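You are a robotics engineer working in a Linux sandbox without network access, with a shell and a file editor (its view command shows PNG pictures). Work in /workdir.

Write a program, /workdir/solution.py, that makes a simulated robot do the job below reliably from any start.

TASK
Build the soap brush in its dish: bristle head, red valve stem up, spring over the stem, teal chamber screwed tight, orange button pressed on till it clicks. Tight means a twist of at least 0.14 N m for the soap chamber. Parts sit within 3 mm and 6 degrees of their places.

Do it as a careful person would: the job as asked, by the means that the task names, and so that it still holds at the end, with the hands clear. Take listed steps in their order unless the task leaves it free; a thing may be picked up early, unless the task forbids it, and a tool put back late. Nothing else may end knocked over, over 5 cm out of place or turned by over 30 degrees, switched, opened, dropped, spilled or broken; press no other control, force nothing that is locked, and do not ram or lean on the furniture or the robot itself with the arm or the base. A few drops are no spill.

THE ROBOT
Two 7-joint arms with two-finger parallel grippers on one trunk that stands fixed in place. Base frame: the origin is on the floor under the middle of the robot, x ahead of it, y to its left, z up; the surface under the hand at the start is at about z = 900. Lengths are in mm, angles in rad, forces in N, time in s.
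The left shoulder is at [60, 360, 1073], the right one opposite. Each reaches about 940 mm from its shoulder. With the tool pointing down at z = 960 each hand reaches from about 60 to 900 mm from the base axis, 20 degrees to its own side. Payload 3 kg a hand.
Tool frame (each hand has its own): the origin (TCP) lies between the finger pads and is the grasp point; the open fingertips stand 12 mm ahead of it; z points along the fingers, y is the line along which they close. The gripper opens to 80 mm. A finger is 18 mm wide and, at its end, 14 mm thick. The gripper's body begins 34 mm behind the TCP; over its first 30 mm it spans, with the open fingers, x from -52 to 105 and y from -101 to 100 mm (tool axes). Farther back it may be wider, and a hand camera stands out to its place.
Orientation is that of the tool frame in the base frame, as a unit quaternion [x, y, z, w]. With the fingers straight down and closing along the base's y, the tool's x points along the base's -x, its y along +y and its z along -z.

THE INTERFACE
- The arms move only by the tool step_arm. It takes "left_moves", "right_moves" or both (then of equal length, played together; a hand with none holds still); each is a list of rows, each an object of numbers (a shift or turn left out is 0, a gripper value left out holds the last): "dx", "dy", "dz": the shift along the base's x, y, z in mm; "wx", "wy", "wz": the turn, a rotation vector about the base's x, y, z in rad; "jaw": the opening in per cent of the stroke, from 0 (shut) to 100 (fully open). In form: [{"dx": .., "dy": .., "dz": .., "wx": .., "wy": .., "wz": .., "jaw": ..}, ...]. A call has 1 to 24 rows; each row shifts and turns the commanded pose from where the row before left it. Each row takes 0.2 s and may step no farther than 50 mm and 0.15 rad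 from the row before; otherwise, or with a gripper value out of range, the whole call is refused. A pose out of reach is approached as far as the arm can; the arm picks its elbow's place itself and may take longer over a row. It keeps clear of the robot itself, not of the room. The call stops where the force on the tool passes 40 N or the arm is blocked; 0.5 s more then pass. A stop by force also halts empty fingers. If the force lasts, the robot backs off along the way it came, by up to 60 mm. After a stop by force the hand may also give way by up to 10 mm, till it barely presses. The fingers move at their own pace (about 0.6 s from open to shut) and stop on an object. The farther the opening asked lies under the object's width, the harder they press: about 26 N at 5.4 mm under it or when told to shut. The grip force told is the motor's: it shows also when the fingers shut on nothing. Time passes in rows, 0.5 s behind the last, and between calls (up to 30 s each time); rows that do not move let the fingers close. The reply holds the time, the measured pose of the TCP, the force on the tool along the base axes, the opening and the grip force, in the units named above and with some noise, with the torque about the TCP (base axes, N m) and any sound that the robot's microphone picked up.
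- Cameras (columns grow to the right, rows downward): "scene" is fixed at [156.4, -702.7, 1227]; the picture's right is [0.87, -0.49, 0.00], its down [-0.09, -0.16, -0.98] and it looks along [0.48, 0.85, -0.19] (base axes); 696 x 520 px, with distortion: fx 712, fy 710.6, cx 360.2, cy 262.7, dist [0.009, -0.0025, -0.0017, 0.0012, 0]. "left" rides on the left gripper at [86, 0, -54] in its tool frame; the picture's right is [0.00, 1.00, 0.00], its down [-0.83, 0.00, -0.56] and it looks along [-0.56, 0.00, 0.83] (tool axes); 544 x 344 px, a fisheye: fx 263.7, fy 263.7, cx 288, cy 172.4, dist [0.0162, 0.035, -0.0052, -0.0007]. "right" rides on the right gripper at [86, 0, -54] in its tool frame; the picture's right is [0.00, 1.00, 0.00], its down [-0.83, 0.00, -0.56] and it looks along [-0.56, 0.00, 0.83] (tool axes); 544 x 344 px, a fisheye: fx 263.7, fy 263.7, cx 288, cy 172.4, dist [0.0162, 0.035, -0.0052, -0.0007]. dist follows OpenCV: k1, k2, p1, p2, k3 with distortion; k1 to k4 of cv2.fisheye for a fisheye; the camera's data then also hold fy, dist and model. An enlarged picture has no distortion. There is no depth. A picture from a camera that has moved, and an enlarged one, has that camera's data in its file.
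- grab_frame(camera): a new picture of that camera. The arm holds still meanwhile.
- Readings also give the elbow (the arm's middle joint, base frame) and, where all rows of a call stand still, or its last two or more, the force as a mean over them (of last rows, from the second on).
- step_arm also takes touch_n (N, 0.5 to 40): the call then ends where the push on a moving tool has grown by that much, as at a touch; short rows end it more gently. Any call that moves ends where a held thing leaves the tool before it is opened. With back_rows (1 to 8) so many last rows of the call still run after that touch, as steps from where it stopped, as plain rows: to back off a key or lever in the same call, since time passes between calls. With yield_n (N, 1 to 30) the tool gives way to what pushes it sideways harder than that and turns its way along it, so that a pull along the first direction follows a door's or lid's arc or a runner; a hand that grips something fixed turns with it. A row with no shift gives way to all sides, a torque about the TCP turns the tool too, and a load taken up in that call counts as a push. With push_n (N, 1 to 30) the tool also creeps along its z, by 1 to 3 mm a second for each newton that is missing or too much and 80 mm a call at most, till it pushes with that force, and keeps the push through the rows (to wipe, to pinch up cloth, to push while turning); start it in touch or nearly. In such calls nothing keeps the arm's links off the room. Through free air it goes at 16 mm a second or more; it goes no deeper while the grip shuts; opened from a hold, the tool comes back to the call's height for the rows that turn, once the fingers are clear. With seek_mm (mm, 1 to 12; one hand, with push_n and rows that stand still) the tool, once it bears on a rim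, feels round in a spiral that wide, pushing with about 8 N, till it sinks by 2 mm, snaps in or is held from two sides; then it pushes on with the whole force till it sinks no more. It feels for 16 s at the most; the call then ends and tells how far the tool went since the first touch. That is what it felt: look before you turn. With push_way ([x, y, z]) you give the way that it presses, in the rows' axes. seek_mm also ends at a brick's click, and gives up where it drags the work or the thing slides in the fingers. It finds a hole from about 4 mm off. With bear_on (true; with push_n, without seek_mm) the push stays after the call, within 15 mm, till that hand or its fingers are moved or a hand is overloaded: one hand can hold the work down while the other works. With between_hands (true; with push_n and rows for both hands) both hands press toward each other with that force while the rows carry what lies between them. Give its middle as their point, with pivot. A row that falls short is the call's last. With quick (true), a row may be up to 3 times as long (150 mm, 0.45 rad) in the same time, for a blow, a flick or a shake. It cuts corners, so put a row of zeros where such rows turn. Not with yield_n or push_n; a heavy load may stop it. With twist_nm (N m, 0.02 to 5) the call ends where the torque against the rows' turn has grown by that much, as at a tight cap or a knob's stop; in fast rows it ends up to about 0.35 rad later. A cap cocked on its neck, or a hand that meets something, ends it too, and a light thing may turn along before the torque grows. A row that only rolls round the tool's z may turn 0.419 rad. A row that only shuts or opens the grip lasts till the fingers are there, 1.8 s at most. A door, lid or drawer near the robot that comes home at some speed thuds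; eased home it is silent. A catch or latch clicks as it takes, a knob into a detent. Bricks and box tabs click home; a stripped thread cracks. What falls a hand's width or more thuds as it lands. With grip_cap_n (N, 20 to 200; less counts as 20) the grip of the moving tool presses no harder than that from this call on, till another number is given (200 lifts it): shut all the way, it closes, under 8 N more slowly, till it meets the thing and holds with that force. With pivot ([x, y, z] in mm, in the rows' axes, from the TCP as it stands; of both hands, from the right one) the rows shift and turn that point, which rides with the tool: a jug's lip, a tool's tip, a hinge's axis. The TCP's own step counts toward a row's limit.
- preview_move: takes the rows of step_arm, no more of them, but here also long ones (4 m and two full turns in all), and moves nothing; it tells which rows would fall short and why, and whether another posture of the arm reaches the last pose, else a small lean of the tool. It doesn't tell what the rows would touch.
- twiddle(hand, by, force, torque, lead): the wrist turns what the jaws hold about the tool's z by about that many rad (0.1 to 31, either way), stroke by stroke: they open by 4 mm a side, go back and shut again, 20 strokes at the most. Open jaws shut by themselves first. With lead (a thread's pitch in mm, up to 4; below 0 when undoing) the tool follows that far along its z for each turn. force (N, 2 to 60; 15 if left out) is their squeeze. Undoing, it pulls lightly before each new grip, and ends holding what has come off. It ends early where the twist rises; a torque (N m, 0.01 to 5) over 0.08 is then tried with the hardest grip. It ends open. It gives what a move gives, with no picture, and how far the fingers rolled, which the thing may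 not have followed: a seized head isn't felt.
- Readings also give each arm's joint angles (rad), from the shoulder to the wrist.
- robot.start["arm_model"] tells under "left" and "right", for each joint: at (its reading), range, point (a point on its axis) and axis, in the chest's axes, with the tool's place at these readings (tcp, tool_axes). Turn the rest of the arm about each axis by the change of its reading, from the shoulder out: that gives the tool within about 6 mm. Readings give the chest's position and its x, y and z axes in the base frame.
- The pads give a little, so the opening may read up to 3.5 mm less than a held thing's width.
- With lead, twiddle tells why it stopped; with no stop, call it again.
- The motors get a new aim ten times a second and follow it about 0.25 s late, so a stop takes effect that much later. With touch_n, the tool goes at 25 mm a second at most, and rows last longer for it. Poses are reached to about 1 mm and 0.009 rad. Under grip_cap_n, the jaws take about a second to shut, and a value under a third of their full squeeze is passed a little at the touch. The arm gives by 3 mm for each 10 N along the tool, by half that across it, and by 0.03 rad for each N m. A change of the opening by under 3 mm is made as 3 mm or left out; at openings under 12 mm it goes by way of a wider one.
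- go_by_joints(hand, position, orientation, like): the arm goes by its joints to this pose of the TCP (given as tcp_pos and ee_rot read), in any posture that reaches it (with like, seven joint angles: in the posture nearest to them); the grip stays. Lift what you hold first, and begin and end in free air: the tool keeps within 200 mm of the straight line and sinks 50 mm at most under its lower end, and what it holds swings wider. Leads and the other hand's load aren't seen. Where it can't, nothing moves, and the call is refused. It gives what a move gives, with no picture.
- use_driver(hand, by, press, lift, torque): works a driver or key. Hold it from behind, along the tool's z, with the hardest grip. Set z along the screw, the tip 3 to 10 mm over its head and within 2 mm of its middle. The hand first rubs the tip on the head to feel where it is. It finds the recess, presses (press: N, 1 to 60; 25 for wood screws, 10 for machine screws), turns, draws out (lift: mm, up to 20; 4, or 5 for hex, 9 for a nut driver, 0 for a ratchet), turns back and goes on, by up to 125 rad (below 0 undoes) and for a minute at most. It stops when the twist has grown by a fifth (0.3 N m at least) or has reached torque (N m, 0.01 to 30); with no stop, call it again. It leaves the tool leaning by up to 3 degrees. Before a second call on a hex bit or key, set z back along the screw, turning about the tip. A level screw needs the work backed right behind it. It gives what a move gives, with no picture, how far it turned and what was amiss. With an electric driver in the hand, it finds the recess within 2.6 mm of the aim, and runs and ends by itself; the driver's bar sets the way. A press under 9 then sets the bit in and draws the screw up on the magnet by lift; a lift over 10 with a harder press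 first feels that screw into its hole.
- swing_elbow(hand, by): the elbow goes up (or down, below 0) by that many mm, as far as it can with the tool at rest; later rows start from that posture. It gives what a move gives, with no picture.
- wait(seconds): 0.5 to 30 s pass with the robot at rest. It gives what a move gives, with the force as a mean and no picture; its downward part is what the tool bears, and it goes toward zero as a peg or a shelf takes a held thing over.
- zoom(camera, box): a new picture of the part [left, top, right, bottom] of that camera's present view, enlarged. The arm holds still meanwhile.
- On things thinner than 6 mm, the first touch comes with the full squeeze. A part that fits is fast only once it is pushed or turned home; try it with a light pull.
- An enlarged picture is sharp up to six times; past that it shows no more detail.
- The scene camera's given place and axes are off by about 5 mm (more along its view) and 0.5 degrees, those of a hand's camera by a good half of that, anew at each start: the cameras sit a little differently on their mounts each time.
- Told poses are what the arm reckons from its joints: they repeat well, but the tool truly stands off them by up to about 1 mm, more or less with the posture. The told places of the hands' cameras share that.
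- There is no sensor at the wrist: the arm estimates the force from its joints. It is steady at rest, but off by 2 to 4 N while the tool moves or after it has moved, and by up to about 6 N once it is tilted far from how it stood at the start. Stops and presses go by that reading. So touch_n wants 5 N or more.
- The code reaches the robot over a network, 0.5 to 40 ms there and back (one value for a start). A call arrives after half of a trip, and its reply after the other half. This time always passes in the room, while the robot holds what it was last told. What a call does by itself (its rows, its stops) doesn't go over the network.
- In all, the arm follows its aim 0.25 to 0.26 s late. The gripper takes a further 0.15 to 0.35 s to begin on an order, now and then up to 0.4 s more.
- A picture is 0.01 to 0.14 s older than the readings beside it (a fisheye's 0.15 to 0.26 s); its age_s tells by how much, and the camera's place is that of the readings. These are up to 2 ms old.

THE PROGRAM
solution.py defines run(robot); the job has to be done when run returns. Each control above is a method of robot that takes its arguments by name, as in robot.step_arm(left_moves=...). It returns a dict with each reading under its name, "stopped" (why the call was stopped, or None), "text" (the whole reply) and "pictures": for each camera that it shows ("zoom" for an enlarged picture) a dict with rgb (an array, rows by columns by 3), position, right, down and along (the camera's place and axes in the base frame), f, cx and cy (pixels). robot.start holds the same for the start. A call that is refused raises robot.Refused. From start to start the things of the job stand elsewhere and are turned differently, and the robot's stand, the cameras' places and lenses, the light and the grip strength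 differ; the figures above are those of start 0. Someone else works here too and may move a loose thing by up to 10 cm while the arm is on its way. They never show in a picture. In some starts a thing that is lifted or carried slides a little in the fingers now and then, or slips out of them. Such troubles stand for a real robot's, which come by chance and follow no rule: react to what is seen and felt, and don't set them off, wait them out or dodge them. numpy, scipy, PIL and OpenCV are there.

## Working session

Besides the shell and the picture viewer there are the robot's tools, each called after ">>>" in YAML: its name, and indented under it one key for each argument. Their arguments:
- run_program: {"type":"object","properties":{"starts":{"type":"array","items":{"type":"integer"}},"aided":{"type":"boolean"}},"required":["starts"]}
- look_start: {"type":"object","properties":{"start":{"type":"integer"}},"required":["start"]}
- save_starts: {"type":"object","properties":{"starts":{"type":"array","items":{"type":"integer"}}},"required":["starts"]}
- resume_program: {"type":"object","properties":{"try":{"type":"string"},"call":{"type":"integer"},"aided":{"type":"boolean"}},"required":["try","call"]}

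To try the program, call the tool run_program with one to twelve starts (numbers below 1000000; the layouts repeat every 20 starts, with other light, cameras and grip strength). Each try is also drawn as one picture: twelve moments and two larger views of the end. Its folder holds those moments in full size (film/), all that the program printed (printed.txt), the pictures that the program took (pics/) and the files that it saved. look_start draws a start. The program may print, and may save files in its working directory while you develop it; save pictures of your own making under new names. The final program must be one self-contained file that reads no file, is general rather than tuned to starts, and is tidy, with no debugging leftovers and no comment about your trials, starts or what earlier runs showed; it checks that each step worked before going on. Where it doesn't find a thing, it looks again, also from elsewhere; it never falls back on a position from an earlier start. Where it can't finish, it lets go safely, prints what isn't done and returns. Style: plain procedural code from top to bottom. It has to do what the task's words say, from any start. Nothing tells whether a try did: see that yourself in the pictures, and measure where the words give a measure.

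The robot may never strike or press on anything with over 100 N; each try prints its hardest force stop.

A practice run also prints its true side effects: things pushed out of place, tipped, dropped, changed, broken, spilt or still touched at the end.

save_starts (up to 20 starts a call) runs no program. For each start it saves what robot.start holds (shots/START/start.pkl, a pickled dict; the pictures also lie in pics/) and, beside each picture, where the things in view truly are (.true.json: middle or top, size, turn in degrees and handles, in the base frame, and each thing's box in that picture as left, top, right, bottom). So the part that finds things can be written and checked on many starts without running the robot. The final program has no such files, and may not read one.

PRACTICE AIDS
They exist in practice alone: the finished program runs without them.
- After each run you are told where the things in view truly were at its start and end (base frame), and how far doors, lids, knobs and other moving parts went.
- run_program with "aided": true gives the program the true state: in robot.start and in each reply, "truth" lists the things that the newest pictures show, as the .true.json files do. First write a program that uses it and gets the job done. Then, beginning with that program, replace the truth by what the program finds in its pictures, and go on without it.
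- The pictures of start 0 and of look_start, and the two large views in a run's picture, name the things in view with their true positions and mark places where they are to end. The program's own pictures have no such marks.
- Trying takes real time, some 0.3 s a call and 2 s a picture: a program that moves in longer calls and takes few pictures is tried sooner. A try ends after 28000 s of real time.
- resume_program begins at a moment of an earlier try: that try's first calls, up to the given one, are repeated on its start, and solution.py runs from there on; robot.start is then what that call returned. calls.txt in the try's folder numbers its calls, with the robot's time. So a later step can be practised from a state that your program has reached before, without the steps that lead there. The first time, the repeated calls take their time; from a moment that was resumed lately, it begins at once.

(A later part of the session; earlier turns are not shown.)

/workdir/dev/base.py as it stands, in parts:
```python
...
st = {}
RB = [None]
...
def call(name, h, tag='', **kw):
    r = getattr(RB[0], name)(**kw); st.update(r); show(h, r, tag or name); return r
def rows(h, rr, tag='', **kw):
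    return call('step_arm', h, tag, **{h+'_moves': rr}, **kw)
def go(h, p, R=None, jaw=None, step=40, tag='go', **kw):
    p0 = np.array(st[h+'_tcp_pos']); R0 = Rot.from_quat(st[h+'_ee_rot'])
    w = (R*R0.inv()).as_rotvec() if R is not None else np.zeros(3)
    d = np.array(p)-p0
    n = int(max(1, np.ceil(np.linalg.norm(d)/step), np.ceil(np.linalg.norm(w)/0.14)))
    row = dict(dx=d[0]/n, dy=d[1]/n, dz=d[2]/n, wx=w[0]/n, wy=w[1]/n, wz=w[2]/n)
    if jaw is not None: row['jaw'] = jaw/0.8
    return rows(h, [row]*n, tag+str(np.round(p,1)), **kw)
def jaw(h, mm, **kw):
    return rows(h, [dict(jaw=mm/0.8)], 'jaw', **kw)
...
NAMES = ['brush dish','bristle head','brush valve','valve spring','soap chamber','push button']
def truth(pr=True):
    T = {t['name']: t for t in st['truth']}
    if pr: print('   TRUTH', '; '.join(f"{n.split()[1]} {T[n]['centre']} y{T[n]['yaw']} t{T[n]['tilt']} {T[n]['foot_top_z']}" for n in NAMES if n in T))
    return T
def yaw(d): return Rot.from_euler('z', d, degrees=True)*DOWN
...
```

>>> resume_program:
  try: "runs/003_start1"
  call: 127
  aided: true

```text
start 1: the program ran to its end; ended at 147 s after 12 calls; force stops 0; side effects: none; picture: runs/004_start1/film.png
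truly, at the start (base frame, mm): brush dish middle [434.0, 64.0, 908.0], turned 136.0 degrees; bristle head middle [352.0, 139.0, 923.0], turned -10.0 degrees; brush valve middle [528.0, 94.0, 922.0], turned -121.0 degrees; valve spring middle [609.0, 5.0, 912.0], turned -18.0 degrees; soap chamber middle [539.0, -137.0, 926.0], turned -112.0 degrees; push button middle [510.0, -23.0, 912.0], turned 55.0 degrees; kitchen scale tare button middle [584.0, 118.0, 919.0], slid to -0.0 (shut 0.0, open 2.0); kitchen scale middle [601.0, 219.0, 909.0], turned -42.0 degrees; kitchen roll middle [750.0, 424.0, 1024.0], turned -45.0 degrees; dish cloth middle [755.0, 16.0, 904.0], its own corners [[621.0, 16.0, 903.0], [755.0, -118.0, 904.0], [886.0, 18.0, 903.0], [755.0, 146.0, 903.0]], 100% lying open; mug of coffee middle [902.0, -138.0, 947.0], turned -75.0 degrees; milk jug middle [799.0, 269.0, 950.0], turned -135.0 degrees
truly, at the end (base frame, mm): brush dish middle [434.0, 64.0, 908.0], turned 135.0 degrees; bristle head middle [433.0, 62.0, 928.0], turned -96.0 degrees; brush valve middle [433.0, 63.0, 961.0], turned 152.0 degrees; valve spring middle [433.0, 62.0, 969.0], turned -105.0 degrees; soap chamber middle [433.0, 62.0, 970.0], turned 6.0 degrees; push button middle [510.0, -23.0, 912.0], turned 55.0 degrees; kitchen scale tare button middle [584.0, 118.0, 919.0], slid to -0.0 (shut 0.0, open 2.0); kitchen scale middle [601.0, 219.0, 909.0], turned -42.0 degrees; dish cloth middle [755.0, 16.0, 904.0], its own corners [[621.0, 16.0, 903.0], [755.0, -118.0, 904.0], [886.0, 18.0, 903.0], [755.0, 146.0, 903.0]], 100% lying open; blender speed dial middle [861.0, 111.0, 985.0], turned to 0.0 degrees (shut 0.0, open 120.0); milk jug middle [799.0, 269.0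, 950.0], turned -135.0 degrees
truly, parts that move: kitchen scale tare button slides from 0 (shut) to 2 (open) mm: -0 at the start, -0 to -0 on the way, -0 at the end; blender speed dial turns from 0 (shut) to 120 (open) degrees: 0 at the start, 0 to 0 on the way, 0 at the end; dial turns from 0 (shut) to 355 (open) degrees: 0 at the start, 0 to 0 on the way, 0 at the end
y-20.0 t0 [957.0, 981.0]; chamber [434.0, 64.0, 971.0] y-135.0 t0 [945.0, 997.0]; button [510.0, -23.0, 912.0] y55.0 t0 [900.0, 923.0]
step_arm t 72.9 [434.5, 62.8, 976.6] [ -0.12  -0.24 -46.16] F [0.7, -0.7, 7.2] T [-0.08, 0.21, 0.3] o 51.6 25.5 None []
   TRUTH dish [434.0, 64.0, 908.0] y136.0 t0 [900.0, 916.0]; head [434.0, 64.0, 928.0] y-11.0 t0 [905.0, 951.0]; valve [434.0, 64.0, 961.0] y-123.0 t0 [939.0, 983.0]; spring [435.0, 63.0, 969.0] y-21.0 t0 [957.0, 981.0]; chamber [434.0, 64.0, 971.0] y-158.0 t0 [944.0, 997.0]; button [510.0, -23.0, 912.0] y55.0 t0 [900.0, 923.0]
step_arm t 74.2 [434.2, 62.6, 976.4] [  0.    -0.24 -68.81] F [0.0, 0.3, 7.6] T [-0.08, 0.25, 0.29] o 51.6 25.0 None []
   TRUTH dish [434.0, 65.0, 908.0] y135.0 t0 [900.0, 916.0]; head [435.0, 64.0, 928.0] y-12.0 t0 [905.0, 951.0]; valve [434.0, 64.0, 961.0] y-124.0 t0 [939.0, 983.0]; spring [435.0, 63.0, 969.0] y-21.0 t0 [957.0, 981.0]; chamber [435.0, 64.0, 970.0] y179.0 t0 [944.0, 997.0]; button [510.0, -23.0, 912.0] y55.0 t0 [900.0, 923.0]
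twiddle t 101.9 [435.4, 63.5, 976.1] [  0.    -0.49 -67.98] F [1.9, 1.7, -1.5] T [-0.21, 0.33, 0.17] o 65.6 0.1 None ['fingers rolled: 3.107', 'strokes: 5']
   TRUTH dish [434.0, 65.0, 908.0] y135.0 t0 [900.0, 916.0]; head [436.0, 64.0, 928.0] y-119.0 t0 [905.0, 951.0]; valve [436.0, 64.0, 961.0] y129.0 t0 [939.0, 983.0]; spring [435.0, 64.0, 969.0] y-128.0 t0 [957.0, 981.0]; chamber [436.0, 64.0, 970.0] y1.0 t0 [944.0, 996.0]; button [510.0, -23.0, 912.0] y55.0 t0 [900.0, 923.0]
twiddle t 119.2 [433.9, 63.8, 975.6] [   0.42   -0.71 -125.74] F [2.2, 1.0, -0.7] T [-0.12, 0.22, 0.12] o 66.4 0.1 None ['fingers rolled: 3.107', 'strokes: 3']
   TRUTH dish [434.0, 65.0, 908.0] y135.0 t0 [900.0, 916.0]; head [435.0, 64.0, 928.0] y76.0 t0 [905.0, 951.0]; valve [435.0, 63.0, 961.0] y-36.0 t0 [939.0, 983.0]; spring [436.0, 64.0, 969.0] y67.0 t0 [957.0, 981.0]; chamber [435.0, 64.0, 970.0] y-176.0 t0 [944.0, 996.0]; button [510.0, -23.0, 912.0] y55.0 t0 [900.0, 923.0]
twiddle t 146.6 [432.4, 63.3, 975.2] [   0.42   -0.7  -122.36] F [-0.1, 0.4, -0.5] T [-0.05, 0.04, 0.15] o 65.3 0.0 None ['fingers rolled: 3.107', 'strokes: 5']
   TRUTH dish [434.0, 64.0, 908.0] y135.0 t0 [900.0, 916.0]; head [433.0, 62.0, 928.0] y-96.0 t0 [905.0, 951.0]; valve [433.0, 63.0, 961.0] y152.0 t0 [939.0, 983.0]; spring [433.0, 62.0, 969.0] y-105.0 t0 [957.0, 981.0]; chamber [433.0, 62.0, 970.0] y6.0 t0 [944.0, 996.0]; button [510.0, -23.0, 912.0] y55.0 t0 [900.0, 923.0]
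taken
```

```bash
cd /workdir; cat > dev/e2.py <<'EOF'
def run(robot):
    RB[0] = robot; st.update(robot.start); T = truth()
    h = 'left'
    K = "left joints allow a turn about the tool's z of"
    def tr():
        st.update(robot.grab_frame(camera='scene')); T = truth(False)
        print('      ', [(n.split()[1], T[n]['centre'][:2], T[n]['yaw'], T[n]['foot_top_z'][0]) for n in NAMES[:2]+NAMES[4:5]], st.get(K))
    for s in range(4):
        jaw(h, 70)
        go(h, [434, 64, 977], yaw(60 if s == 0 else -10)); go(h, [434, 64, 977], yaw(60))
        jaw(h, 0)
        rows(h, [dict()]*3, push_n=25); tr()
        for k in range(6):
            rows(h, [dict(wz=-0.13)]*4, push_n=25, twist_nm=0.2); tr()
EOF
cat dev/base.py dev/e2.py > solution.py
```

```text
(no output)
```

>>> resume_program:
  try: "runs/003_start1"
  call: 127
  aided: true

```text
start 1: the program ran to its end; ended at 142 s after 72 calls; force stops 0; side effects: sb chamber is still touched; picture: runs/005_start1/film.png
truly, at the start (base frame, mm): brush dish middle [434.0, 64.0, 908.0], turned 136.0 degrees; bristle head middle [352.0, 139.0, 923.0], turned -10.0 degrees; brush valve middle [528.0, 94.0, 922.0], turned -121.0 degrees; valve spring middle [609.0, 5.0, 912.0], turned -18.0 degrees; soap chamber middle [539.0, -137.0, 926.0], turned -112.0 degrees; push button middle [510.0, -23.0, 912.0], turned 55.0 degrees; kitchen scale tare button middle [584.0, 118.0, 919.0], slid to -0.0 (shut 0.0, open 2.0); kitchen scale middle [601.0, 219.0, 909.0], turned -42.0 degrees; kitchen roll middle [750.0, 424.0, 1024.0], turned -45.0 degrees; dish cloth middle [755.0, 16.0, 904.0], its own corners [[621.0, 16.0, 903.0], [755.0, -118.0, 904.0], [886.0, 18.0, 903.0], [755.0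, 146.0, 903.0]], 100% lying open; mug of coffee middle [902.0, -138.0, 947.0], turned -75.0 degrees; milk jug middle [799.0, 269.0, 950.0], turned -135.0 degrees
truly, at the end (base frame, mm): brush dish middle [438.0, 62.0, 908.0], turned 134.0 degrees; bristle head middle [437.0, 63.0, 928.0], turned -8.0 degrees; soap chamber middle [436.0, 63.0, 965.0], turned -63.0 degrees; push button middle [510.0, -23.0, 912.0], turned 55.0 degrees; kitchen scale tare button middle [584.0, 118.0, 919.0], slid to -0.0 (shut 0.0, open 2.0); kitchen scale middle [601.0, 219.0, 909.0], turned -42.0 degrees; dish cloth middle [755.0, 16.0, 904.0], its own corners [[621.0, 16.0, 903.0], [755.0, -118.0, 904.0], [886.0, 18.0, 903.0], [755.0, 146.0, 903.0]], 100% lying open; blender speed dial middle [861.0, 111.0, 985.0], turned to 0.0 degrees (shut 0.0, open 120.0); milk jug middle [799.0, 269.0, 950.0], turned -135.0 degrees
truly, parts that move: kitchen scale tare button slides from 0 (shut) to 2 (open) mm: -0 at the start, -0 to -0 on the way, -0 at the end; blender speed dial turns from 0 (shut) to 120 (open) degrees: 0 at the start, 0 to 0 on the way, 0 at the end
, 0.22] o 50.8 24.9 None []
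       [('dish', [438.0, 62.0], 134.0, 900.0), ('head', [438.0, 61.0], -5.0, 904.0), ('chamber', [438.0, 61.0], 117.0, 940.0)] [2.094, -3.491]
jaw t 124.6 [437.6, 61.4, 975.1] [  -0.41   -0.28 -119.23] F [0.8, 1.1, -0.2] T [-0.27, 0.14, 0.13] o 69.7 0.0 None []
go[434  64 977] t 128.0 [432.4, 65.1, 964.5] [ 0.11 -0.11 -9.52] F [2.0, 1.1, -0.6] T [-0.24, 0.18, 0.05] o 69.7 0.0 None []
go[434  64 977] t 130.3 [433.9, 64.4, 976.9] [-0.36 -0.24 59.9 ] F [1.9, 1.4, -1.2] T [-0.28, 0.42, 0.02] o 69.7 0.0 None []
jaw t 131.9 [433.9, 64.2, 977.0] [-0.24 -0.24 59.59] F [0.2, 0.9, -0.3] T [-0.15, 0.25, 0.1] o 50.8 25.1 None []
step_arm t 133.0 [435.0, 63.6, 975.9] [-0.36 -0.24 59.59] F [-3.8, 3.2, 22.5] T [-0.08, 0.46, 0.13] o 50.8 25.8 None []
       [('dish', [437.0, 62.0], 134.0, 900.0), ('head', [435.0, 63.0], -6.0, 905.0), ('chamber', [435.0, 63.0], 116.0, 940.0)] [5.236, -0.349]
step_arm t 134.4 [435.5, 63.1, 975.6] [-0.46 -0.35 29.66] F [0.5, 2.3, 22.8] T [0.01, 0.53, 0.11] o 50.8 25.2 None []
       [('dish', [438.0, 62.0], 134.0, 900.0), ('head', [436.0, 63.0], -6.0, 904.0), ('chamber', [436.0, 63.0], 86.0, 940.0)] [4.712, -0.873]
step_arm t 135.8 [436.1, 62.5, 975.2] [-0.46 -0.46  0.  ] F [2.0, 0.0, 21.6] T [-0.1, 0.08, -0.03] o 50.8 24.5 None []
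       [('dish', [438.0, 62.0], 134.0, 900.0), ('head', [436.0, 62.0], -6.0, 905.0), ('chamber', [436.0, 63.0], 56.0, 940.0)] [4.189, -1.396]
step_arm t 137.6 [436.4, 62.2, 974.9] [ -0.46  -0.46 -29.91] F [1.1, -0.1, 24.5] T [-0.12, 0.36, 0.11] o 50.8 25.3 None []
       [('dish', [438.0, 62.0], 134.0, 900.0), ('head', [436.0, 63.0], -7.0, 905.0), ('chamber', [436.0, 63.0], 27.0, 940.0)] [3.665, -1.92]
step_arm t 139.3 [436.1, 62.5, 974.5] [ -0.24  -0.72 -59.33] F [0.8, 1.8, 21.9] T [-0.29, 0.07, 0.06] o 50.8 25.3 None []
       [('dish', [438.0, 62.0], 134.0, 900.0), ('head', [436.0, 63.0], -7.0, 905.0), ('chamber', [436.0, 63.0], -3.0, 939.0)] [3.142, -2.443]
step_arm t 141.0 [436.0, 62.5, 974.2] [ -0.13  -0.76 -89.19] F [-1.1, 1.2, 24.9] T [-0.37, 0.25, 0.12] o 50.8 24.6 None []
       [('dish', [438.0, 62.0], 134.0, 900.0), ('head', [437.0, 63.0], -8.0, 904.0), ('chamber', [436.0, 63.0], -33.0, 939.0)] [2.618, -2.967]
step_arm t 142.4 [435.5, 62.5, 974.0] [   0.14   -0.55 -119.33] F [1.4, -1.2, 22.9] T [-0.07, 0.36, 0.08] o 50.8 25.1 None []
       [('dish', [438.0, 62.0], 134.0, 900.0), ('head', [437.0, 63.0], -8.0, 904.0), ('chamber', [436.0, 63.0], -63.0, 939.0)] [2.094, -3.491]
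```

```bash
cd /workdir; cat runs/005_start1/printed.txt | sed -e "s/\[\"stopped.*//" -e 's/step_arm //' -e 's/None \[\]//' | cut -c1-230 | grep -v '^go\|^jaw' | paste - - | cut -c1-330 | sed 's/  */ /g; s/\.0//g'
```

```text
 TRUTH dish [434, 64, 908] y136 t0 [900, 916]; head [434, 63, 928] y-10 t0 [905, 951]; chamber [434, 64, 971] y-112 t0 [945, 997]; button [510, -23, 912] y55 t0 [900, 923]	t 76.9 [434.9, 63.1, 976.4] [-0.36 -0.48 59.75] F [-3.3, 2.8, 23.3] T [-01, 0.4, 0.2] o 51.3 24.7 
 [('dish', [434, 64], 136, 900), ('head', [435, 63], -10, 904), ('chamber', [435, 63], -112, 945)] [5.236, -0.349]	t 78.2 [435.5, 62.7, 973.2] [-0.12 -0.35 302] F [-5.1, 2.7, 22.8] T [-03, 0.2, 04] o 50.8 24 
 [('dish', [434, 64], 136, 900), ('head', [435, 63], -10, 905), ('chamber', [436, 63], -139, 944)] [4.712, -0.873]	t 80 [435.8, 62.1, 972.7] [-0.23 -0.69 0.34] F [-0.8, 2, 26.8] T [-05, 0.29, 0.15] o 50.8 24.1 
 [('dish', [434, 64], 136, 900), ('head', [436, 62], -11, 905), ('chamber', [436, 62], -169, 944)] [4.189, -1.396]	t 81.2 [435.5, 61.9, 973] [ -0.23 -0.8 -13.78] F [1.1, 1.3, 2.6] T [-0.25, 0.27, 0.26] o 50.8 23.9 stopped in row 3 (left hand): the torque grew by the amount asked; the commanded p
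 [('dish', [434, 64], 136, 900), ('head', [436, 62], -8, 905), ('chamber', [436, 62], 177, 944)] [414, -1.571]	t 82.5 [437, 61.1, 972.2] [ -0.47 -1.29 -43.54] F [-5.4, 2.8, 25.4] T [-07, 09, 0.11] o 50.8 24.3 
 [('dish', [435, 64], 135, 900), ('head', [437, 62], -9, 904), ('chamber', [437, 62], 148, 944)] [3.491, -294]	t 84.3 [437.3, 60.8, 971.9] [ -0.86 -1.1 -72.91] F [-4.1, 4.5, 24.5] T [-0.31, 0.31, 09] o 50.8 24.4 
 [('dish', [435, 64], 135, 900), ('head', [437, 62], -10, 904), ('chamber', [438, 61], 118, 943)] [2.967, -2.618]	t 85.6 [437, 60.9, 971.7] [ -0.79 -0.79 -102.91] F [-2.9, 3.9, 23.7] T [-0.31, 0.42, 0.17] o 50.8 23.9 
 [('dish', [435, 64], 135, 900), ('head', [438, 62], -10, 904), ('chamber', [438, 62], 88, 943)] [2.443, -3.142]	t 95.7 [434.2, 63.7, 977.4] [ 0.36 0.12 59.59] F [-1.7, 4.3, 24.3] T [06, 0.37, 0] o 50.5 24.9 
 [('dish', [436, 63], 135, 900), ('head', [435, 64], -6, 904), ('chamber', [435, 64], 93, 943)] [5.236, -0.349]	t 97 [434.6, 63.3, 977.1] [ 0.46 0. 29.91] F [-2.3, 3.6, 25.6] T [-01, 0.53, 04] o 50.5 25 
 [('dish', [436, 63], 135, 900), ('head', [436, 64], -7, 904), ('chamber', [436, 64], 63, 943)] [4.712, -0.873]	t 98.4 [434.7, 63.5, 976.9] [ 0.34 -0.23 -0.11] F [-1.6, 2.1, 24.3] T [05, 0.16, 0.11] o 50.8 24.8 
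 [('dish', [436, 63], 135, 900), ('head', [436, 63], -7, 904), ('chamber', [436, 64], 33, 943)] [4.189, -1.396]	t 99.7 [435.2, 63.4, 976.6] [ 0.35 -0.46 -29.66] F [-0.3, 3, 23.5] T [-01, 0.17, 0.14] o 50.8 25.5 
 [('dish', [436, 63], 135, 900), ('head', [436, 63], -7, 904), ('chamber', [436, 63], 3, 942)] [3.665, -1.92]	t 100.7 [435.9, 63, 977] [ 0.47 -0.47 -383] F [0, -0.3, 2] T [-0.14, 07, 0.17] o 50.8 25.4 stopped in row 3 (left hand): the torque grew by the amount asked; the commanded pose
 [('dish', [436, 63], 135, 900), ('head', [437, 63], -2, 905), ('chamber', [437, 63], -5, 943)] [3.665, -294]	t 102.1 [436.9, 62.5, 976.1] [ 0.24 -0.73 -67.73] F [-3, 3.7, 24.9] T [02, 0.53, 0.12] o 50.8 25 
 [('dish', [436, 63], 135, 900), ('head', [438, 62], -3, 905), ('chamber', [438, 62], -34, 942)] [3.142, -2.618]	t 103.5 [437.6, 62.1, 975.9] [ 0.26 -14 -97.54] F [0.3, 3.2, 20.4] T [-0.26, 0.36, 02] o 50.8 24.8 
 [('dish', [437, 63], 135, 900), ('head', [438, 62], -3, 905), ('chamber', [438, 62], -64, 942)] [2.618, -3.142]	t 113.3 [434.2, 62.9, 976.4] [ 0. -0.12 59.75] F [-4.2, 4.3, 23.2] T [-0.11, 0.22, 0.18] o 50.5 24.8 
 [('dish', [437, 63], 135, 900), ('head', [435, 63], -2, 905), ('chamber', [435, 63], -64, 942)] [5.236, -0.349]	t 114.7 [434.5, 62.6, 976.3] [ 0.12 -0.35 29.91] F [-4.3, 4.2, 24.6] T [0.11, 0.47, 02] o 50.8 25.2 
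 [('dish', [437, 63], 135, 900), ('head', [436, 63], -3, 904), ('chamber', [436, 63], -94, 942)] [4.712, -0.873]	t 116 [435, 62.5, 976] [ 0. -0.46 -0.11] F [-1.4, 1.7, 24.3] T [09, 0.47, 0] o 50.8 24.6 
 [('dish', [438, 62], 135, 900), ('head', [436, 62], -3, 904), ('chamber', [436, 62], -124, 941)] [4.189, -1.396]	t 118.1 [435.8, 62.6, 976] [ 0. -0.46 -29.66] F [2, 1.4, 1] T [02, 0.29, 0.24] o 50.8 25 stopped in row 4 (left hand): the torque grew by the amount asked; the commanded po
 [('dish', [438, 62], 135, 900), ('head', [437, 62], -3, 905), ('chamber', [437, 62], -153, 942)] [3.665, -1.92]	t 119.4 [437, 61.9, 975.3] [ -0.12 -0.36 -59.33] F [-3.2, 4.2, 24.8] T [-0.15, 0.5, 0.11] o 50.8 24.6 
 [('dish', [438, 62], 134, 900), ('head', [438, 62], -4, 905), ('chamber', [438, 62], 177, 941)] [3.142, -2.443]	t 121.2 [437.5, 61.4, 975.1] [ -0.13 -0.64 -89.19] F [-0.2, 4.7, 26.3] T [-06, 0.4, 0.16] o 50.8 25.2 
 [('dish', [438, 62], 134, 900), ('head', [438, 61], -4, 904), ('chamber', [438, 61], 147, 941)] [2.618, -2.967]	t 122.6 [437.6, 61.1, 974.9] [ -0.28 -0.55 -1197] F [-0.4, 2.9, 25] T [-0.23, 0.48, 0.22] o 50.8 24.9 
 [('dish', [438, 62], 134, 900), ('head', [438, 61], -5, 904), ('chamber', [438, 61], 117, 940)] [294, -3.491]	t 133 [435, 63.6, 975.9] [-0.36 -0.24 59.59] F [-3.8, 3.2, 22.5] T [-08, 0.46, 0.13] o 50.8 25.8 
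 [('dish', [437, 62], 134, 900), ('head', [435, 63], -6, 905), ('chamber', [435, 63], 116, 940)] [5.236, -0.349]	t 134.4 [435.5, 63.1, 975.6] [-0.46 -0.35 29.66] F [0.5, 2.3, 22.8] T [01, 0.53, 0.11] o 50.8 25.2 
 [('dish', [438, 62], 134, 900), ('head', [436, 63], -6, 904), ('chamber', [436, 63], 86, 940)] [4.712, -0.873]	t 135.8 [436.1, 62.5, 975.2] [-0.46 -0.46 0. ] F [2, 0, 21.6] T [-0.1, 08, -03] o 50.8 24.5 
 [('dish', [438, 62], 134, 900), ('head', [436, 62], -6, 905), ('chamber', [436, 63], 56, 940)] [4.189, -1.396]	t 137.6 [436.4, 62.2, 974.9] [ -0.46 -0.46 -29.91] F [1.1, -0.1, 24.5] T [-0.12, 0.36, 0.11] o 50.8 25.3 
 [('dish', [438, 62], 134, 900), ('head', [436, 63], -7, 905), ('chamber', [436, 63], 27, 940)] [3.665, -1.92]	t 139.3 [436.1, 62.5, 974.5] [ -0.24 -0.72 -59.33] F [0.8, 1.8, 21.9] T [-0.29, 07, 06] o 50.8 25.3 
 [('dish', [438, 62], 134, 900), ('head', [436, 63], -7, 905), ('chamber', [436, 63], -3, 939)] [3.142, -2.443]	t 141 [436, 62.5, 974.2] [ -0.13 -0.76 -89.19] F [-1.1, 1.2, 24.9] T [-0.37, 0.25, 0.12] o 50.8 24.6 
 [('dish', [438, 62], 134, 900), ('head', [437, 63], -8, 904), ('chamber', [436, 63], -33, 939)] [2.618, -2.967]	t 142.4 [435.5, 62.5, 974] [ 0.14 -0.55 -119.33] F [1.4, -1.2, 22.9] T [-07, 0.36, 08] o 50.8 25.1 
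 [('dish', [438, 62], 134, 900), ('head', [437, 63], -8, 904), ('chamber', [436, 63], -63, 939)] [294, -3.491]	
```

```bash
cd /workdir; grep '^go\|^jaw' runs/005_start1/printed.txt | cut -c1-160; grep -m1 stopped runs/005_start1/printed.txt | cut -c1-420; tail -5 runs/005_start1/calls.txt; cat > dev/e2.py <<'EOF'
def run(robot):
    RB[0] = robot; st.update(robot.start); T = truth()
    h = 'left'
    K = "left joints allow a turn about the tool's z of"
    def tr():
        st.update(robot.grab_frame(camera='scene')); T = truth(False)
        print('      ', [(n.split()[1], T[n]['centre'][:2], T[n]['yaw'], T[n]['foot_top_z'][0]) for n in NAMES[:2]+NAMES[4:5]], st.get(K))
    for k in range(14):
        rows(h, [dict(wz=-0.04)]*3, push_n=25, bear_on=True); call('wait', h, seconds=1); tr()
EOF
cat dev/base.py dev/e2.py > solution.py
```

```text
jaw t 71.3 [434.6, 63.5, 977.0] [-0.11  0.   -0.23] F [0.9, 0.6, -0.9] T [-0.16, 0.16, 0.14] o 69.7 0.1 None []
go[434  64 977] t 73.4 [433.7, 64.6, 977.0] [ 0.    0.24 60.41] F [1.6, 2.0, -1.6] T [-0.2, 0.28, 0.14] o 69.7 0.1 None []
go[434  64 977] t 74.2 [434.4, 63.8, 976.8] [-0.12 -0.24 59.75] F [0.9, 0.8, -1.5] T [-0.11, 0.23, 0.23] o 69.7 0.1 None []
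jaw t 75.8 [434.4, 63.7, 976.8] [-0.12 -0.24 59.75] F [0.9, 0.7, -1.4] T [-0.12, 0.22, 0.23] o 51.3 25.6 None []
jaw t 87.6 [437.1, 61.6, 972.0] [  -0.92   -0.92 -102.75] F [1.8, 1.5, -0.1] T [-0.16, 0.12, 0.17] o 69.9 0.0 None []
go[434  64 977] t 90.6 [432.9, 63.9, 964.8] [-0.34  0.34 -9.87] F [0.2, 0.7, -0.1] T [-0.18, -0.03, 0.23] o 69.9 0.1 None []
go[434  64 977] t 92.9 [433.8, 64.4, 977.8] [ 0.36  0.24 59.59] F [1.4, 0.7, -1.9] T [-0.16, 0.14, 0.0] o 69.9 0.0 None []
jaw t 94.5 [433.9, 64.4, 977.8] [ 0.36  0.24 59.59] F [1.5, 0.8, -1.7] T [-0.14, 0.19, 0.0] o 50.5 25.6 None []
jaw t 105.6 [437.6, 62.4, 976.1] [  0.26  -1.04 -97.54] F [1.0, 1.7, -1.2] T [-0.21, 0.2, 0.19] o 69.7 0.0 None []
go[434  64 977] t 108.3 [433.1, 64.6, 966.0] [-0.34  0.46 -9.64] F [2.7, 1.2, -1.5] T [-0.19, 0.32, -0.06] o 69.7 0.1 None []
go[434  64 977] t 110.6 [433.8, 63.3, 976.9] [ 0.12  0.   59.75] F [-0.1, 1.2, -1.3] T [-0.24, 0.0, 0.13] o 69.7 0.1 None []
jaw t 112.2 [433.7, 63.3, 976.8] [ 0.    0.   59.75] F [-0.1, 1.8, -1.2] T [-0.26, -0.05, 0.17] o 50.5 24.7 None []
jaw t 124.6 [437.6, 61.4, 975.1] [  -0.41   -0.28 -119.23] F [0.8, 1.1, -0.2] T [-0.27, 0.14, 0.13] o 69.7 0.0 None []
go[434  64 977] t 128.0 [432.4, 65.1, 964.5] [ 0.11 -0.11 -9.52] F [2.0, 1.1, -0.6] T [-0.24, 0.18, 0.05] o 69.7 0.0 None []
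go[434  64 977] t 130.3 [433.9, 64.4, 976.9] [-0.36 -0.24 59.9 ] F [1.9, 1.4, -1.2] T [-0.28, 0.42, 0.02] o 69.7 0.0 None []
jaw t 131.9 [433.9, 64.2, 977.0] [-0.24 -0.24 59.59] F [0.2, 0.9, -0.3] T [-0.15, 0.25, 0.1] o 50.8 25.1 None []
step_arm t 81.2 [435.5, 61.9, 973.0] [ -0.23  -0.8  -13.78] F [1.1, 1.3, 2.6] T [-0.25, 0.27, 0.26] o 50.8 23.9 stopped in row 3 (left hand): the torque grew by the amount asked; the commanded pose is now the measured one ['stopped in row 3 (left hand): the torque grew by the amount asked; the commanded pose is now the measured one']
195 139.3 s grab_frame
196 141.0 s step_arm
197 141.0 s grab_frame
198 142.4 s step_arm
199 142.4 s grab_frame
```

>>> resume_program:
  try: "runs/005_start1"
  call: 199
  aided: true

```text
start 1: the program ran to its end; ended at 180 s after 42 calls; force stops 0; side effects: sb chamber is still touched; picture: runs/006_start1/film.png
truly, at the start (base frame, mm): brush dish middle [434.0, 64.0, 908.0], turned 136.0 degrees; bristle head middle [352.0, 139.0, 923.0], turned -10.0 degrees; brush valve middle [528.0, 94.0, 922.0], turned -121.0 degrees; valve spring middle [609.0, 5.0, 912.0], turned -18.0 degrees; soap chamber middle [539.0, -137.0, 926.0], turned -112.0 degrees; push button middle [510.0, -23.0, 912.0], turned 55.0 degrees; kitchen scale tare button middle [584.0, 118.0, 919.0], slid to -0.0 (shut 0.0, open 2.0); kitchen scale middle [601.0, 219.0, 909.0], turned -42.0 degrees; kitchen roll middle [750.0, 424.0, 1024.0], turned -45.0 degrees; dish cloth middle [755.0, 16.0, 904.0], its own corners [[621.0, 16.0, 903.0], [755.0, -118.0, 904.0], [886.0, 18.0, 903.0], [755.0, 146.0, 903.0]], 100% lying open; mug of coffee middle [902.0, -138.0, 947.0], turned -75.0 degrees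; milk jug middle [799.0, 269.0, 950.0], turned -135.0 degrees
truly, at the end (base frame, mm): brush dish middle [438.0, 63.0, 908.0], turned 129.0 degrees; bristle head middle [438.0, 62.0, 928.0], turned -57.0 degrees; soap chamber middle [437.0, 62.0, 965.0], turned -159.0 degrees; push button middle [510.0, -23.0, 912.0], turned 55.0 degrees; kitchen scale tare button middle [584.0, 118.0, 919.0], slid to -0.0 (shut 0.0, open 2.0); kitchen scale middle [601.0, 219.0, 909.0], turned -42.0 degrees; dish cloth middle [755.0, 16.0, 904.0], its own corners [[621.0, 16.0, 903.0], [755.0, -118.0, 904.0], [886.0, 18.0, 903.0], [755.0, 146.0, 903.0]], 100% lying open; blender speed dial middle [861.0, 111.0, 985.0], turned to 0.0 degrees (shut 0.0, open 120.0); milk jug middle [799.0, 269.0, 950.0], turned -135.0 degrees
truly, parts that move: kitchen scale tare button slides from 0 (shut) to 2 (open) mm: -0 at the start, -0 to -0 on the way, -0 at the end; blender speed dial turns from 0 (shut) to 120 (open) degrees: 0 at the start, 0 to 0 on the way, 0 at the end
 T [-0.23, 0.31, -0.02] o 50.8 24.8 None []
       [('dish', [438.0, 62.0], 132.0, 900.0), ('head', [437.0, 62.0], -18.0, 904.0), ('chamber', [437.0, 62.0], -118.0, 938.0)] [1.222, -4.363]
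step_arm t 164.7 [436.4, 62.3, 973.3] [ -0.9    0.54 179.42] F [1.8, 0.8, 25.2] T [-0.05, 0.3, 0.09] o 50.8 25.3 None []
wait t 166.2 [436.4, 62.3, 973.3] [ -0.9    0.54 179.19] F [2.2, 1.0, 24.8] T [-0.06, 0.27, -0.03] o 50.8 24.6 None []
       [('dish', [438.0, 62.0], 131.0, 900.0), ('head', [438.0, 62.0], -22.0, 905.0), ('chamber', [437.0, 62.0], -124.0, 939.0)] [1.047, -4.538]
step_arm t 167.4 [436.8, 61.6, 973.2] [ -0.86   0.17 172.43] F [2.4, -0.3, 25.2] T [-0.03, 0.32, 0.12] o 50.8 24.7 None []
wait t 168.9 [436.7, 61.7, 973.2] [ -0.86   0.17 171.97] F [2.3, -0.2, 24.9] T [-0.02, 0.35, -0.01] o 50.8 25.1 None []
       [('dish', [438.0, 62.0], 131.0, 900.0), ('head', [438.0, 62.0], -29.0, 905.0), ('chamber', [438.0, 62.0], -131.0, 939.0)] [0.873, -4.712]
step_arm t 170.1 [436.7, 62.1, 973.2] [ -0.83   0.33 165.52] F [0.4, 1.1, 26.9] T [-0.13, 0.4, 0.11] o 50.8 24.8 None []
wait t 171.6 [436.7, 62.0, 973.2] [ -1.     0.17 165.18] F [1.0, 0.8, 26.4] T [-0.11, 0.36, -0.01] o 50.8 24.8 None []
       [('dish', [438.0, 62.0], 130.0, 900.0), ('head', [438.0, 62.0], -36.0, 905.0), ('chamber', [438.0, 62.0], -138.0, 939.0)] [0.873, -4.712]
step_arm t 172.8 [436.5, 61.9, 973.2] [ -1.13   0.16 159.02] F [1.9, 1.5, 25.0] T [-0.27, 0.23, 0.09] o 50.8 24.6 None []
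wait t 174.3 [436.7, 62.1, 973.2] [ -0.97   0.48 158.43] F [1.2, 1.9, 24.5] T [-0.29, 0.27, 0.0] o 50.8 25.2 None []
       [('dish', [438.0, 62.0], 130.0, 900.0), ('head', [438.0, 62.0], -43.0, 904.0), ('chamber', [438.0, 62.0], -145.0, 938.0)] [0.698, -4.887]
step_arm t 175.4 [436.7, 62.0, 973.2] [ -1.1    0.47 151.76] F [0.4, -0.3, 26.7] T [-0.17, 0.3, 0.16] o 50.8 24.8 None []
wait t 176.9 [436.8, 62.1, 973.2] [ -1.09   0.47 151.4 ] F [0.7, 0.4, 26.6] T [-0.14, 0.28, 0.03] o 50.8 25.2 None []
       [('dish', [438.0, 62.0], 129.0, 900.0), ('head', [438.0, 62.0], -50.0, 904.0), ('chamber', [438.0, 62.0], -152.0, 938.0)] [0.524, -5.061]
step_arm t 178.1 [436.5, 62.0, 973.2] [ -0.91   0.15 144.83] F [1.7, 1.5, 24.5] T [-0.33, 0.25, 0.29] o 50.8 24.7 None []
wait t 179.6 [436.5, 62.0, 973.2] [ -0.76   0.15 144.61] F [0.0, 1.6, 25.2] T [-0.32, 0.3, 0.18] o 50.8 24.6 None []
       [('dish', [438.0, 63.0], 129.0, 900.0), ('head', [438.0, 62.0], -57.0, 904.0), ('chamber', [437.0, 62.0], -159.0, 939.0)] [0.524, -5.061]
```

```bash
cd /workdir; cat runs/006_start1/printed.txt | sed -e "s/\[\"stopped.*//" -e 's/step_arm //' -e 's/None \[\]//' | cut -c1-230 | sed 's/  */ /g'
```

```text
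 TRUTH dish [438.0, 62.0, 908.0] y134.0 t0 [900.0, 916.0]; head [437.0, 63.0, 928.0] y-8.0 t0 [904.0, 951.0]; chamber [436.0, 63.0, 965.0] y-63.0 t0 [939.0, 991.0]; button [510.0, -23.0, 912.0] y55.0 t0 [900.0, 923.0]
t 143.5 [435.5, 62.4, 973.8] [ 0.14 -0.57 -126.1 ] F [0.3, 2.6, 23.6] T [-0.2, 0.35, 0.16] o 50.8 24.5 
wait t 145.1 [435.5, 62.4, 973.7] [ 0.14 -0.57 -126.15] F [1.3, 1.0, 24.8] T [-0.24, 0.32, 0.12] o 50.8 25.5 
 [('dish', [438.0, 62.0], 134.0, 900.0), ('head', [437.0, 63.0], -8.0, 904.0), ('chamber', [437.0, 63.0], -70.0, 939.0)] [2.094, -3.491]
t 146.2 [435.5, 62.6, 973.7] [ 0.29 -0.58 -133.07] F [1.0, 0.3, 25.4] T [-0.22, 0.35, 0.05] o 50.8 24.8 
wait t 147.7 [435.6, 62.7, 973.7] [ 0.29 -0.58 -133.07] F [1.2, 0.4, 25.0] T [-0.22, 0.33, 0.04] o 50.8 25.3 
 [('dish', [438.0, 62.0], 133.0, 900.0), ('head', [437.0, 63.0], -8.0, 904.0), ('chamber', [437.0, 63.0], -77.0, 939.0)] [1.92, -3.665]
t 148.8 [435.7, 62.5, 973.6] [ 0.6 -0.3 -139.87] F [-0.3, 2.4, 25.4] T [-0.15, 0.41, -0.04] o 50.8 24.9 
wait t 150.4 [436.3, 62.4, 973.7] [ 0.6 -0.3 -139.87] F [0.5, 2.0, 25.0] T [-0.14, 0.38, -0.05] o 50.8 25.3 
 [('dish', [438.0, 62.0], 133.0, 900.0), ('head', [437.0, 63.0], -9.0, 905.0), ('chamber', [437.0, 63.0], -83.0, 939.0)] [1.745, -3.84]
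t 151.5 [436.2, 62.5, 973.6] [ 0.76 -0.31 -146.39] F [1.9, 3.2, 25.2] T [-0.38, 0.38, 0.07] o 50.8 25.3 
wait t 153.0 [436.0, 62.5, 973.6] [ 0.92 -0.46 -146.64] F [1.8, 2.9, 25.1] T [-0.4, 0.37, 0.03] o 50.8 25.3 
 [('dish', [438.0, 62.0], 133.0, 900.0), ('head', [437.0, 63.0], -9.0, 904.0), ('chamber', [437.0, 63.0], -90.0, 939.0)] [1.745, -3.84]
t 154.2 [436.3, 62.7, 973.5] [ 0.63 -0.32 -153.4 ] F [1.9, -0.5, 25.1] T [-0.3, 0.4, 0.3] o 50.8 25.2 
wait t 155.7 [436.4, 62.8, 973.5] [ 0.63 -0.32 -153.51] F [1.9, 0.1, 25.0] T [-0.27, 0.38, 0.23] o 50.8 25.2 
 [('dish', [438.0, 62.0], 133.0, 900.0), ('head', [438.0, 63.0], -11.0, 905.0), ('chamber', [437.0, 63.0], -97.0, 939.0)] [1.571, -4.014]
t 156.8 [436.0, 62.7, 973.5] [ 1.14 -0.33 -160.19] F [1.2, 1.9, 24.1] T [-0.15, 0.18, 0.13] o 50.8 25.2 
wait t 158.3 [435.9, 62.7, 973.5] [ 0.98 -0.49 -160.54] F [0.3, 2.1, 24.8] T [-0.14, 0.19, 0.0] o 50.8 24.8 
 [('dish', [438.0, 62.0], 133.0, 900.0), ('head', [437.0, 63.0], -12.0, 904.0), ('chamber', [437.0, 63.0], -104.0, 939.0)] [1.396, -4.189]
t 159.4 [436.2, 62.8, 973.4] [ 0.84 -0.5 -167.14] F [1.3, 2.1, 24.0] T [-0.12, 0.32, 0.0] o 50.8 24.9 
wait t 160.9 [436.2, 62.8, 973.4] [ 0.84 -0.5 -167.25] F [1.4, 2.2, 24.2] T [-0.12, 0.31, -0.1] o 50.8 25.1 
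 [('dish', [438.0, 62.0], 132.0, 900.0), ('head', [437.0, 63.0], -14.0, 904.0), ('chamber', [437.0, 63.0], -111.0, 939.0)] [1.396, -4.363]
t 162.1 [436.0, 62.4, 973.4] [ 1.39 -0.35 -173.69] F [3.1, 1.6, 24.4] T [-0.14, 0.27, 0.11] o 50.8 25.7 
wait t 163.6 [436.1, 62.3, 973.4] [ 1.22 -0.35 -174.15] F [1.9, 1.8, 25.3] T [-0.23, 0.31, -0.02] o 50.8 24.8 
 [('dish', [438.0, 62.0], 132.0, 900.0), ('head', [437.0, 62.0], -18.0, 904.0), ('chamber', [437.0, 62.0], -118.0, 938.0)] [1.222, -4.363]
t 164.7 [436.4, 62.3, 973.3] [ -0.9 0.54 179.42] F [1.8, 0.8, 25.2] T [-0.05, 0.3, 0.09] o 50.8 25.3 
wait t 166.2 [436.4, 62.3, 973.3] [ -0.9 0.54 179.19] F [2.2, 1.0, 24.8] T [-0.06, 0.27, -0.03] o 50.8 24.6 
 [('dish', [438.0, 62.0], 131.0, 900.0), ('head', [438.0, 62.0], -22.0, 905.0), ('chamber', [437.0, 62.0], -124.0, 939.0)] [1.047, -4.538]
t 167.4 [436.8, 61.6, 973.2] [ -0.86 0.17 172.43] F [2.4, -0.3, 25.2] T [-0.03, 0.32, 0.12] o 50.8 24.7 
wait t 168.9 [436.7, 61.7, 973.2] [ -0.86 0.17 171.97] F [2.3, -0.2, 24.9] T [-0.02, 0.35, -0.01] o 50.8 25.1 
 [('dish', [438.0, 62.0], 131.0, 900.0), ('head', [438.0, 62.0], -29.0, 905.0), ('chamber', [438.0, 62.0], -131.0, 939.0)] [0.873, -4.712]
t 170.1 [436.7, 62.1, 973.2] [ -0.83 0.33 165.52] F [0.4, 1.1, 26.9] T [-0.13, 0.4, 0.11] o 50.8 24.8 
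wait t 171.6 [436.7, 62.0, 973.2] [ -1. 0.17 165.18] F [1.0, 0.8, 26.4] T [-0.11, 0.36, -0.01] o 50.8 24.8 
 [('dish', [438.0, 62.0], 130.0, 900.0), ('head', [438.0, 62.0], -36.0, 905.0), ('chamber', [438.0, 62.0], -138.0, 939.0)] [0.873, -4.712]
t 172.8 [436.5, 61.9, 973.2] [ -1.13 0.16 159.02] F [1.9, 1.5, 25.0] T [-0.27, 0.23, 0.09] o 50.8 24.6 
wait t 174.3 [436.7, 62.1, 973.2] [ -0.97 0.48 158.43] F [1.2, 1.9, 24.5] T [-0.29, 0.27, 0.0] o 50.8 25.2 
 [('dish', [438.0, 62.0], 130.0, 900.0), ('head', [438.0, 62.0], -43.0, 904.0), ('chamber', [438.0, 62.0], -145.0, 938.0)] [0.698, -4.887]
t 175.4 [436.7, 62.0, 973.2] [ -1.1 0.47 151.76] F [0.4, -0.3, 26.7] T [-0.17, 0.3, 0.16] o 50.8 24.8 
wait t 176.9 [436.8, 62.1, 973.2] [ -1.09 0.47 151.4 ] F [0.7, 0.4, 26.6] T [-0.14, 0.28, 0.03] o 50.8 25.2 
 [('dish', [438.0, 62.0], 129.0, 900.0), ('head', [438.0, 62.0], -50.0, 904.0), ('chamber', [438.0, 62.0], -152.0, 938.0)] [0.524, -5.061]
t 178.1 [436.5, 62.0, 973.2] [ -0.91 0.15 144.83] F [1.7, 1.5, 24.5] T [-0.33, 0.25, 0.29] o 50.8 24.7 
wait t 179.6 [436.5, 62.0, 973.2] [ -0.76 0.15 144.61] F [0.0, 1.6, 25.2] T [-0.32, 0.3, 0.18] o 50.8 24.6 
 [('dish', [438.0, 63.0], 129.0, 900.0), ('head', [438.0, 62.0], -57.0, 904.0), ('chamber', [437.0, 62.0], -159.0, 939.0)] [0.524, -5.061]
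```

```bash
cd /workdir; tail -1 runs/006_start1/calls.txt; cat > dev/e2.py <<'EOF'
def run(robot):
    RB[0] = robot; st.update(robot.start); T = truth()
    h = 'left'
    def tr():
        st.update(robot.grab_frame(camera='scene')); T = truth(False)
        print('      ', [(n.split()[1], T[n]['centre'][:2], T[n]['yaw']) for n in NAMES[:2]+NAMES[4:5]], 'rel', (T[NAMES[4]]['yaw']-T[NAMES[1]]['yaw']+180)%360-180)
    rows(h, [dict()]*5, push_n=1); tr()
    jaw(h, 70)
    rows(h, [dict(dz=2)])
    rows(h, [dict(wz=0.4)]*10)
    go(h, [437, 62, 973], yaw(20)); go(h, [437, 62, 973], yaw(20))
    jaw(h, 0)
    rows(h, [dict()]*3, push_n=30, bear_on=True); tr()
    for w, n in ((0.04, 4), (0.1, 3), (0.15, 3), (0.3, 2)):
        for rep in range(2):
            rows(h, [dict(wz=-w)]*n, f'turn {w}', push_n=30, bear_on=True); tz = [st[h+'_wrist_torque'][2]]
            for k in range(4):
                st.update(robot.grab_frame(camera='scene')); tz.append((st['clock'], st[h+'_wrist_torque'][2]))
                st.update(robot.wait(seconds=0.5)); tz.append((st['clock'], st[h+'_wrist_torque'][2]))
            print(tz); tr()
EOF
cat dev/base.py dev/e2.py > solution.py
```

```text
241 179.6 s grab_frame
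```

>>> resume_program:
  try: "runs/006_start1"
  call: 241
  aided: true

```text
start 1: the program ran to its end; ended at 232 s after 90 calls; force stops 0; side effects: sb chamber is still touched; picture: runs/007_start1/film.png
truly, at the start (base frame, mm): brush dish middle [434.0, 64.0, 908.0], turned 136.0 degrees; bristle head middle [352.0, 139.0, 923.0], turned -10.0 degrees; brush valve middle [528.0, 94.0, 922.0], turned -121.0 degrees; valve spring middle [609.0, 5.0, 912.0], turned -18.0 degrees; soap chamber middle [539.0, -137.0, 926.0], turned -112.0 degrees; push button middle [510.0, -23.0, 912.0], turned 55.0 degrees; kitchen scale tare button middle [584.0, 118.0, 919.0], slid to -0.0 (shut 0.0, open 2.0); kitchen scale middle [601.0, 219.0, 909.0], turned -42.0 degrees; kitchen roll middle [750.0, 424.0, 1024.0], turned -45.0 degrees; dish cloth middle [755.0, 16.0, 904.0], its own corners [[621.0, 16.0, 903.0], [755.0, -118.0, 904.0], [886.0, 18.0, 903.0], [755.0, 146.0, 903.0]], 100% lying open; mug of coffee middle [902.0, -138.0, 947.0], turned -75.0 degrees; milk jug middle [799.0, 269.0, 950.0], turned -135.0 degrees
truly, at the end (base frame, mm): brush dish middle [439.0, 62.0, 908.0], turned 124.0 degrees; bristle head middle [440.0, 59.0, 928.0], turned 132.0 degrees; brush valve middle [440.0, 59.0, 961.0], turned 21.0 degrees; valve spring middle [440.0, 58.0, 969.0], turned 122.0 degrees; soap chamber middle [440.0, 60.0, 965.0], turned 30.0 degrees; push button middle [510.0, -23.0, 912.0], turned 55.0 degrees; kitchen scale tare button middle [584.0, 118.0, 919.0], slid to -0.0 (shut 0.0, open 2.0); kitchen scale middle [601.0, 219.0, 909.0], turned -42.0 degrees; dish cloth middle [755.0, 16.0, 904.0], its own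 corners [[621.0, 16.0, 903.0], [755.0, -118.0, 904.0], [886.0, 18.0, 903.0], [755.0, 146.0, 903.0]], 100% lying open; blender speed dial middle [861.0, 111.0, 985.0], turned to 0.0 degrees (shut 0.0, open 120.0); milk jug middle [799.0, 269.0, 950.0], turned -135.0 degrees
truly, parts that move: kitchen scale tare button slides from 0 (shut) to 2 (open) mm: -0 at the start, -0 to -0 on the way, -0 at the end; blender speed dial turns from 0 (shut) to 120 (open) degrees: 0 at the start, 0 to 0 on the way, 0 at the end
0.04, 0.14, 0.05] o 51.6 24.9 None []
[0.05, (196.6, 0.05), (197.6, -0.05), (197.6, -0.05), (198.6, -0.05), (198.6, -0.05), (199.7, -0.06), (199.7, -0.06), (200.7, -0.06)]
       [('dish', [438.0, 62.0], 127.0), ('head', [440.0, 60.0], -73.0), ('chamber', [440.0, 60.0], -175.0)] rel -102.0
turn 0.1 t 201.8 [439.5, 60.6, 972.9] [ -0.11  -0.92 -15.4 ] F [0.9, 0.8, 29.3] T [0.05, 0.35, 0.28] o 51.6 25.3 None []
[0.28, (201.8, 0.28), (202.9, 0.17), (202.9, 0.17), (203.9, 0.15), (203.9, 0.15), (204.9, 0.16), (204.9, 0.16), (205.9, 0.13)]
       [('dish', [439.0, 62.0], 127.0), ('head', [441.0, 60.0], -91.0), ('chamber', [441.0, 60.0], 167.0)] rel -102.0
turn 0.1 t 207.1 [439.9, 60.4, 972.9] [  0.    -1.05 -32.41] F [1.1, 4.5, 28.7] T [-0.05, 0.2, 0.29] o 51.3 24.7 None []
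[0.29, (207.1, 0.29), (208.1, 0.14), (208.1, 0.14), (209.1, 0.13), (209.1, 0.13), (210.2, 0.13), (210.2, 0.13), (211.2, 0.12)]
       [('dish', [439.0, 62.0], 126.0), ('head', [441.0, 60.0], -108.0), ('chamber', [441.0, 60.0], 150.0)] rel -102.0
turn 0.15 t 212.3 [440.3, 60.6, 972.7] [ -0.24  -0.96 -58.15] F [0.7, 2.8, 29.2] T [-0.18, 0.39, 0.27] o 51.3 24.9 None []
[0.27, (212.3, 0.27), (213.3, 0.17), (213.3, 0.17), (214.4, 0.18), (214.4, 0.18), (215.4, 0.17), (215.4, 0.17), (216.4, 0.17)]
       [('dish', [439.0, 62.0], 126.0), ('head', [441.0, 60.0], -133.0), ('chamber', [441.0, 60.0], 125.0)] rel -102.0
turn 0.15 t 217.6 [440.0, 59.9, 972.8] [ -0.13  -0.75 -84.  ] F [1.9, 0.7, 30.4] T [-0.27, 0.58, 0.17] o 51.3 25.1 None []
[0.17, (217.6, 0.17), (218.6, -0.01), (218.6, -0.01), (219.6, -0.02), (219.6, -0.02), (220.7, -0.02), (220.7, -0.02), (221.7, -0.02)]
       [('dish', [439.0, 61.0], 125.0), ('head', [441.0, 60.0], -159.0), ('chamber', [441.0, 60.0], 99.0)] rel -102.0
turn 0.3 t 222.7 [439.3, 59.4, 972.9] [  -0.28   -0.83 -118.5 ] F [1.4, -0.6, 28.4] T [-0.42, 0.29, 0.2] o 51.3 25.0 None []
[0.2, (222.7, 0.2), (223.7, 0.1), (223.7, 0.1), (224.7, 0.09), (224.7, 0.09), (225.7, 0.1), (225.7, 0.1), (226.8, 0.09)]
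       [('dish', [439.0, 62.0], 125.0), ('head', [440.0, 60.0], 166.0), ('chamber', [440.0, 60.0], 64.0)] rel -102.0
turn 0.3 t 227.8 [439.4, 59.8, 972.9] [   0.31   -0.31 -153.18] F [1.1, 0.8, 29.1] T [-0.01, 0.47, 0.33] o 51.3 24.4 None []
[0.33, (227.8, 0.33), (228.9, 0.24), (228.9, 0.24), (229.9, 0.25), (229.9, 0.25), (230.9, 0.24), (230.9, 0.24), (231.9, 0.24)]
       [('dish', [439.0, 62.0], 124.0), ('head', [440.0, 59.0], 132.0), ('chamber', [440.0, 60.0], 30.0)] rel -102.0
```

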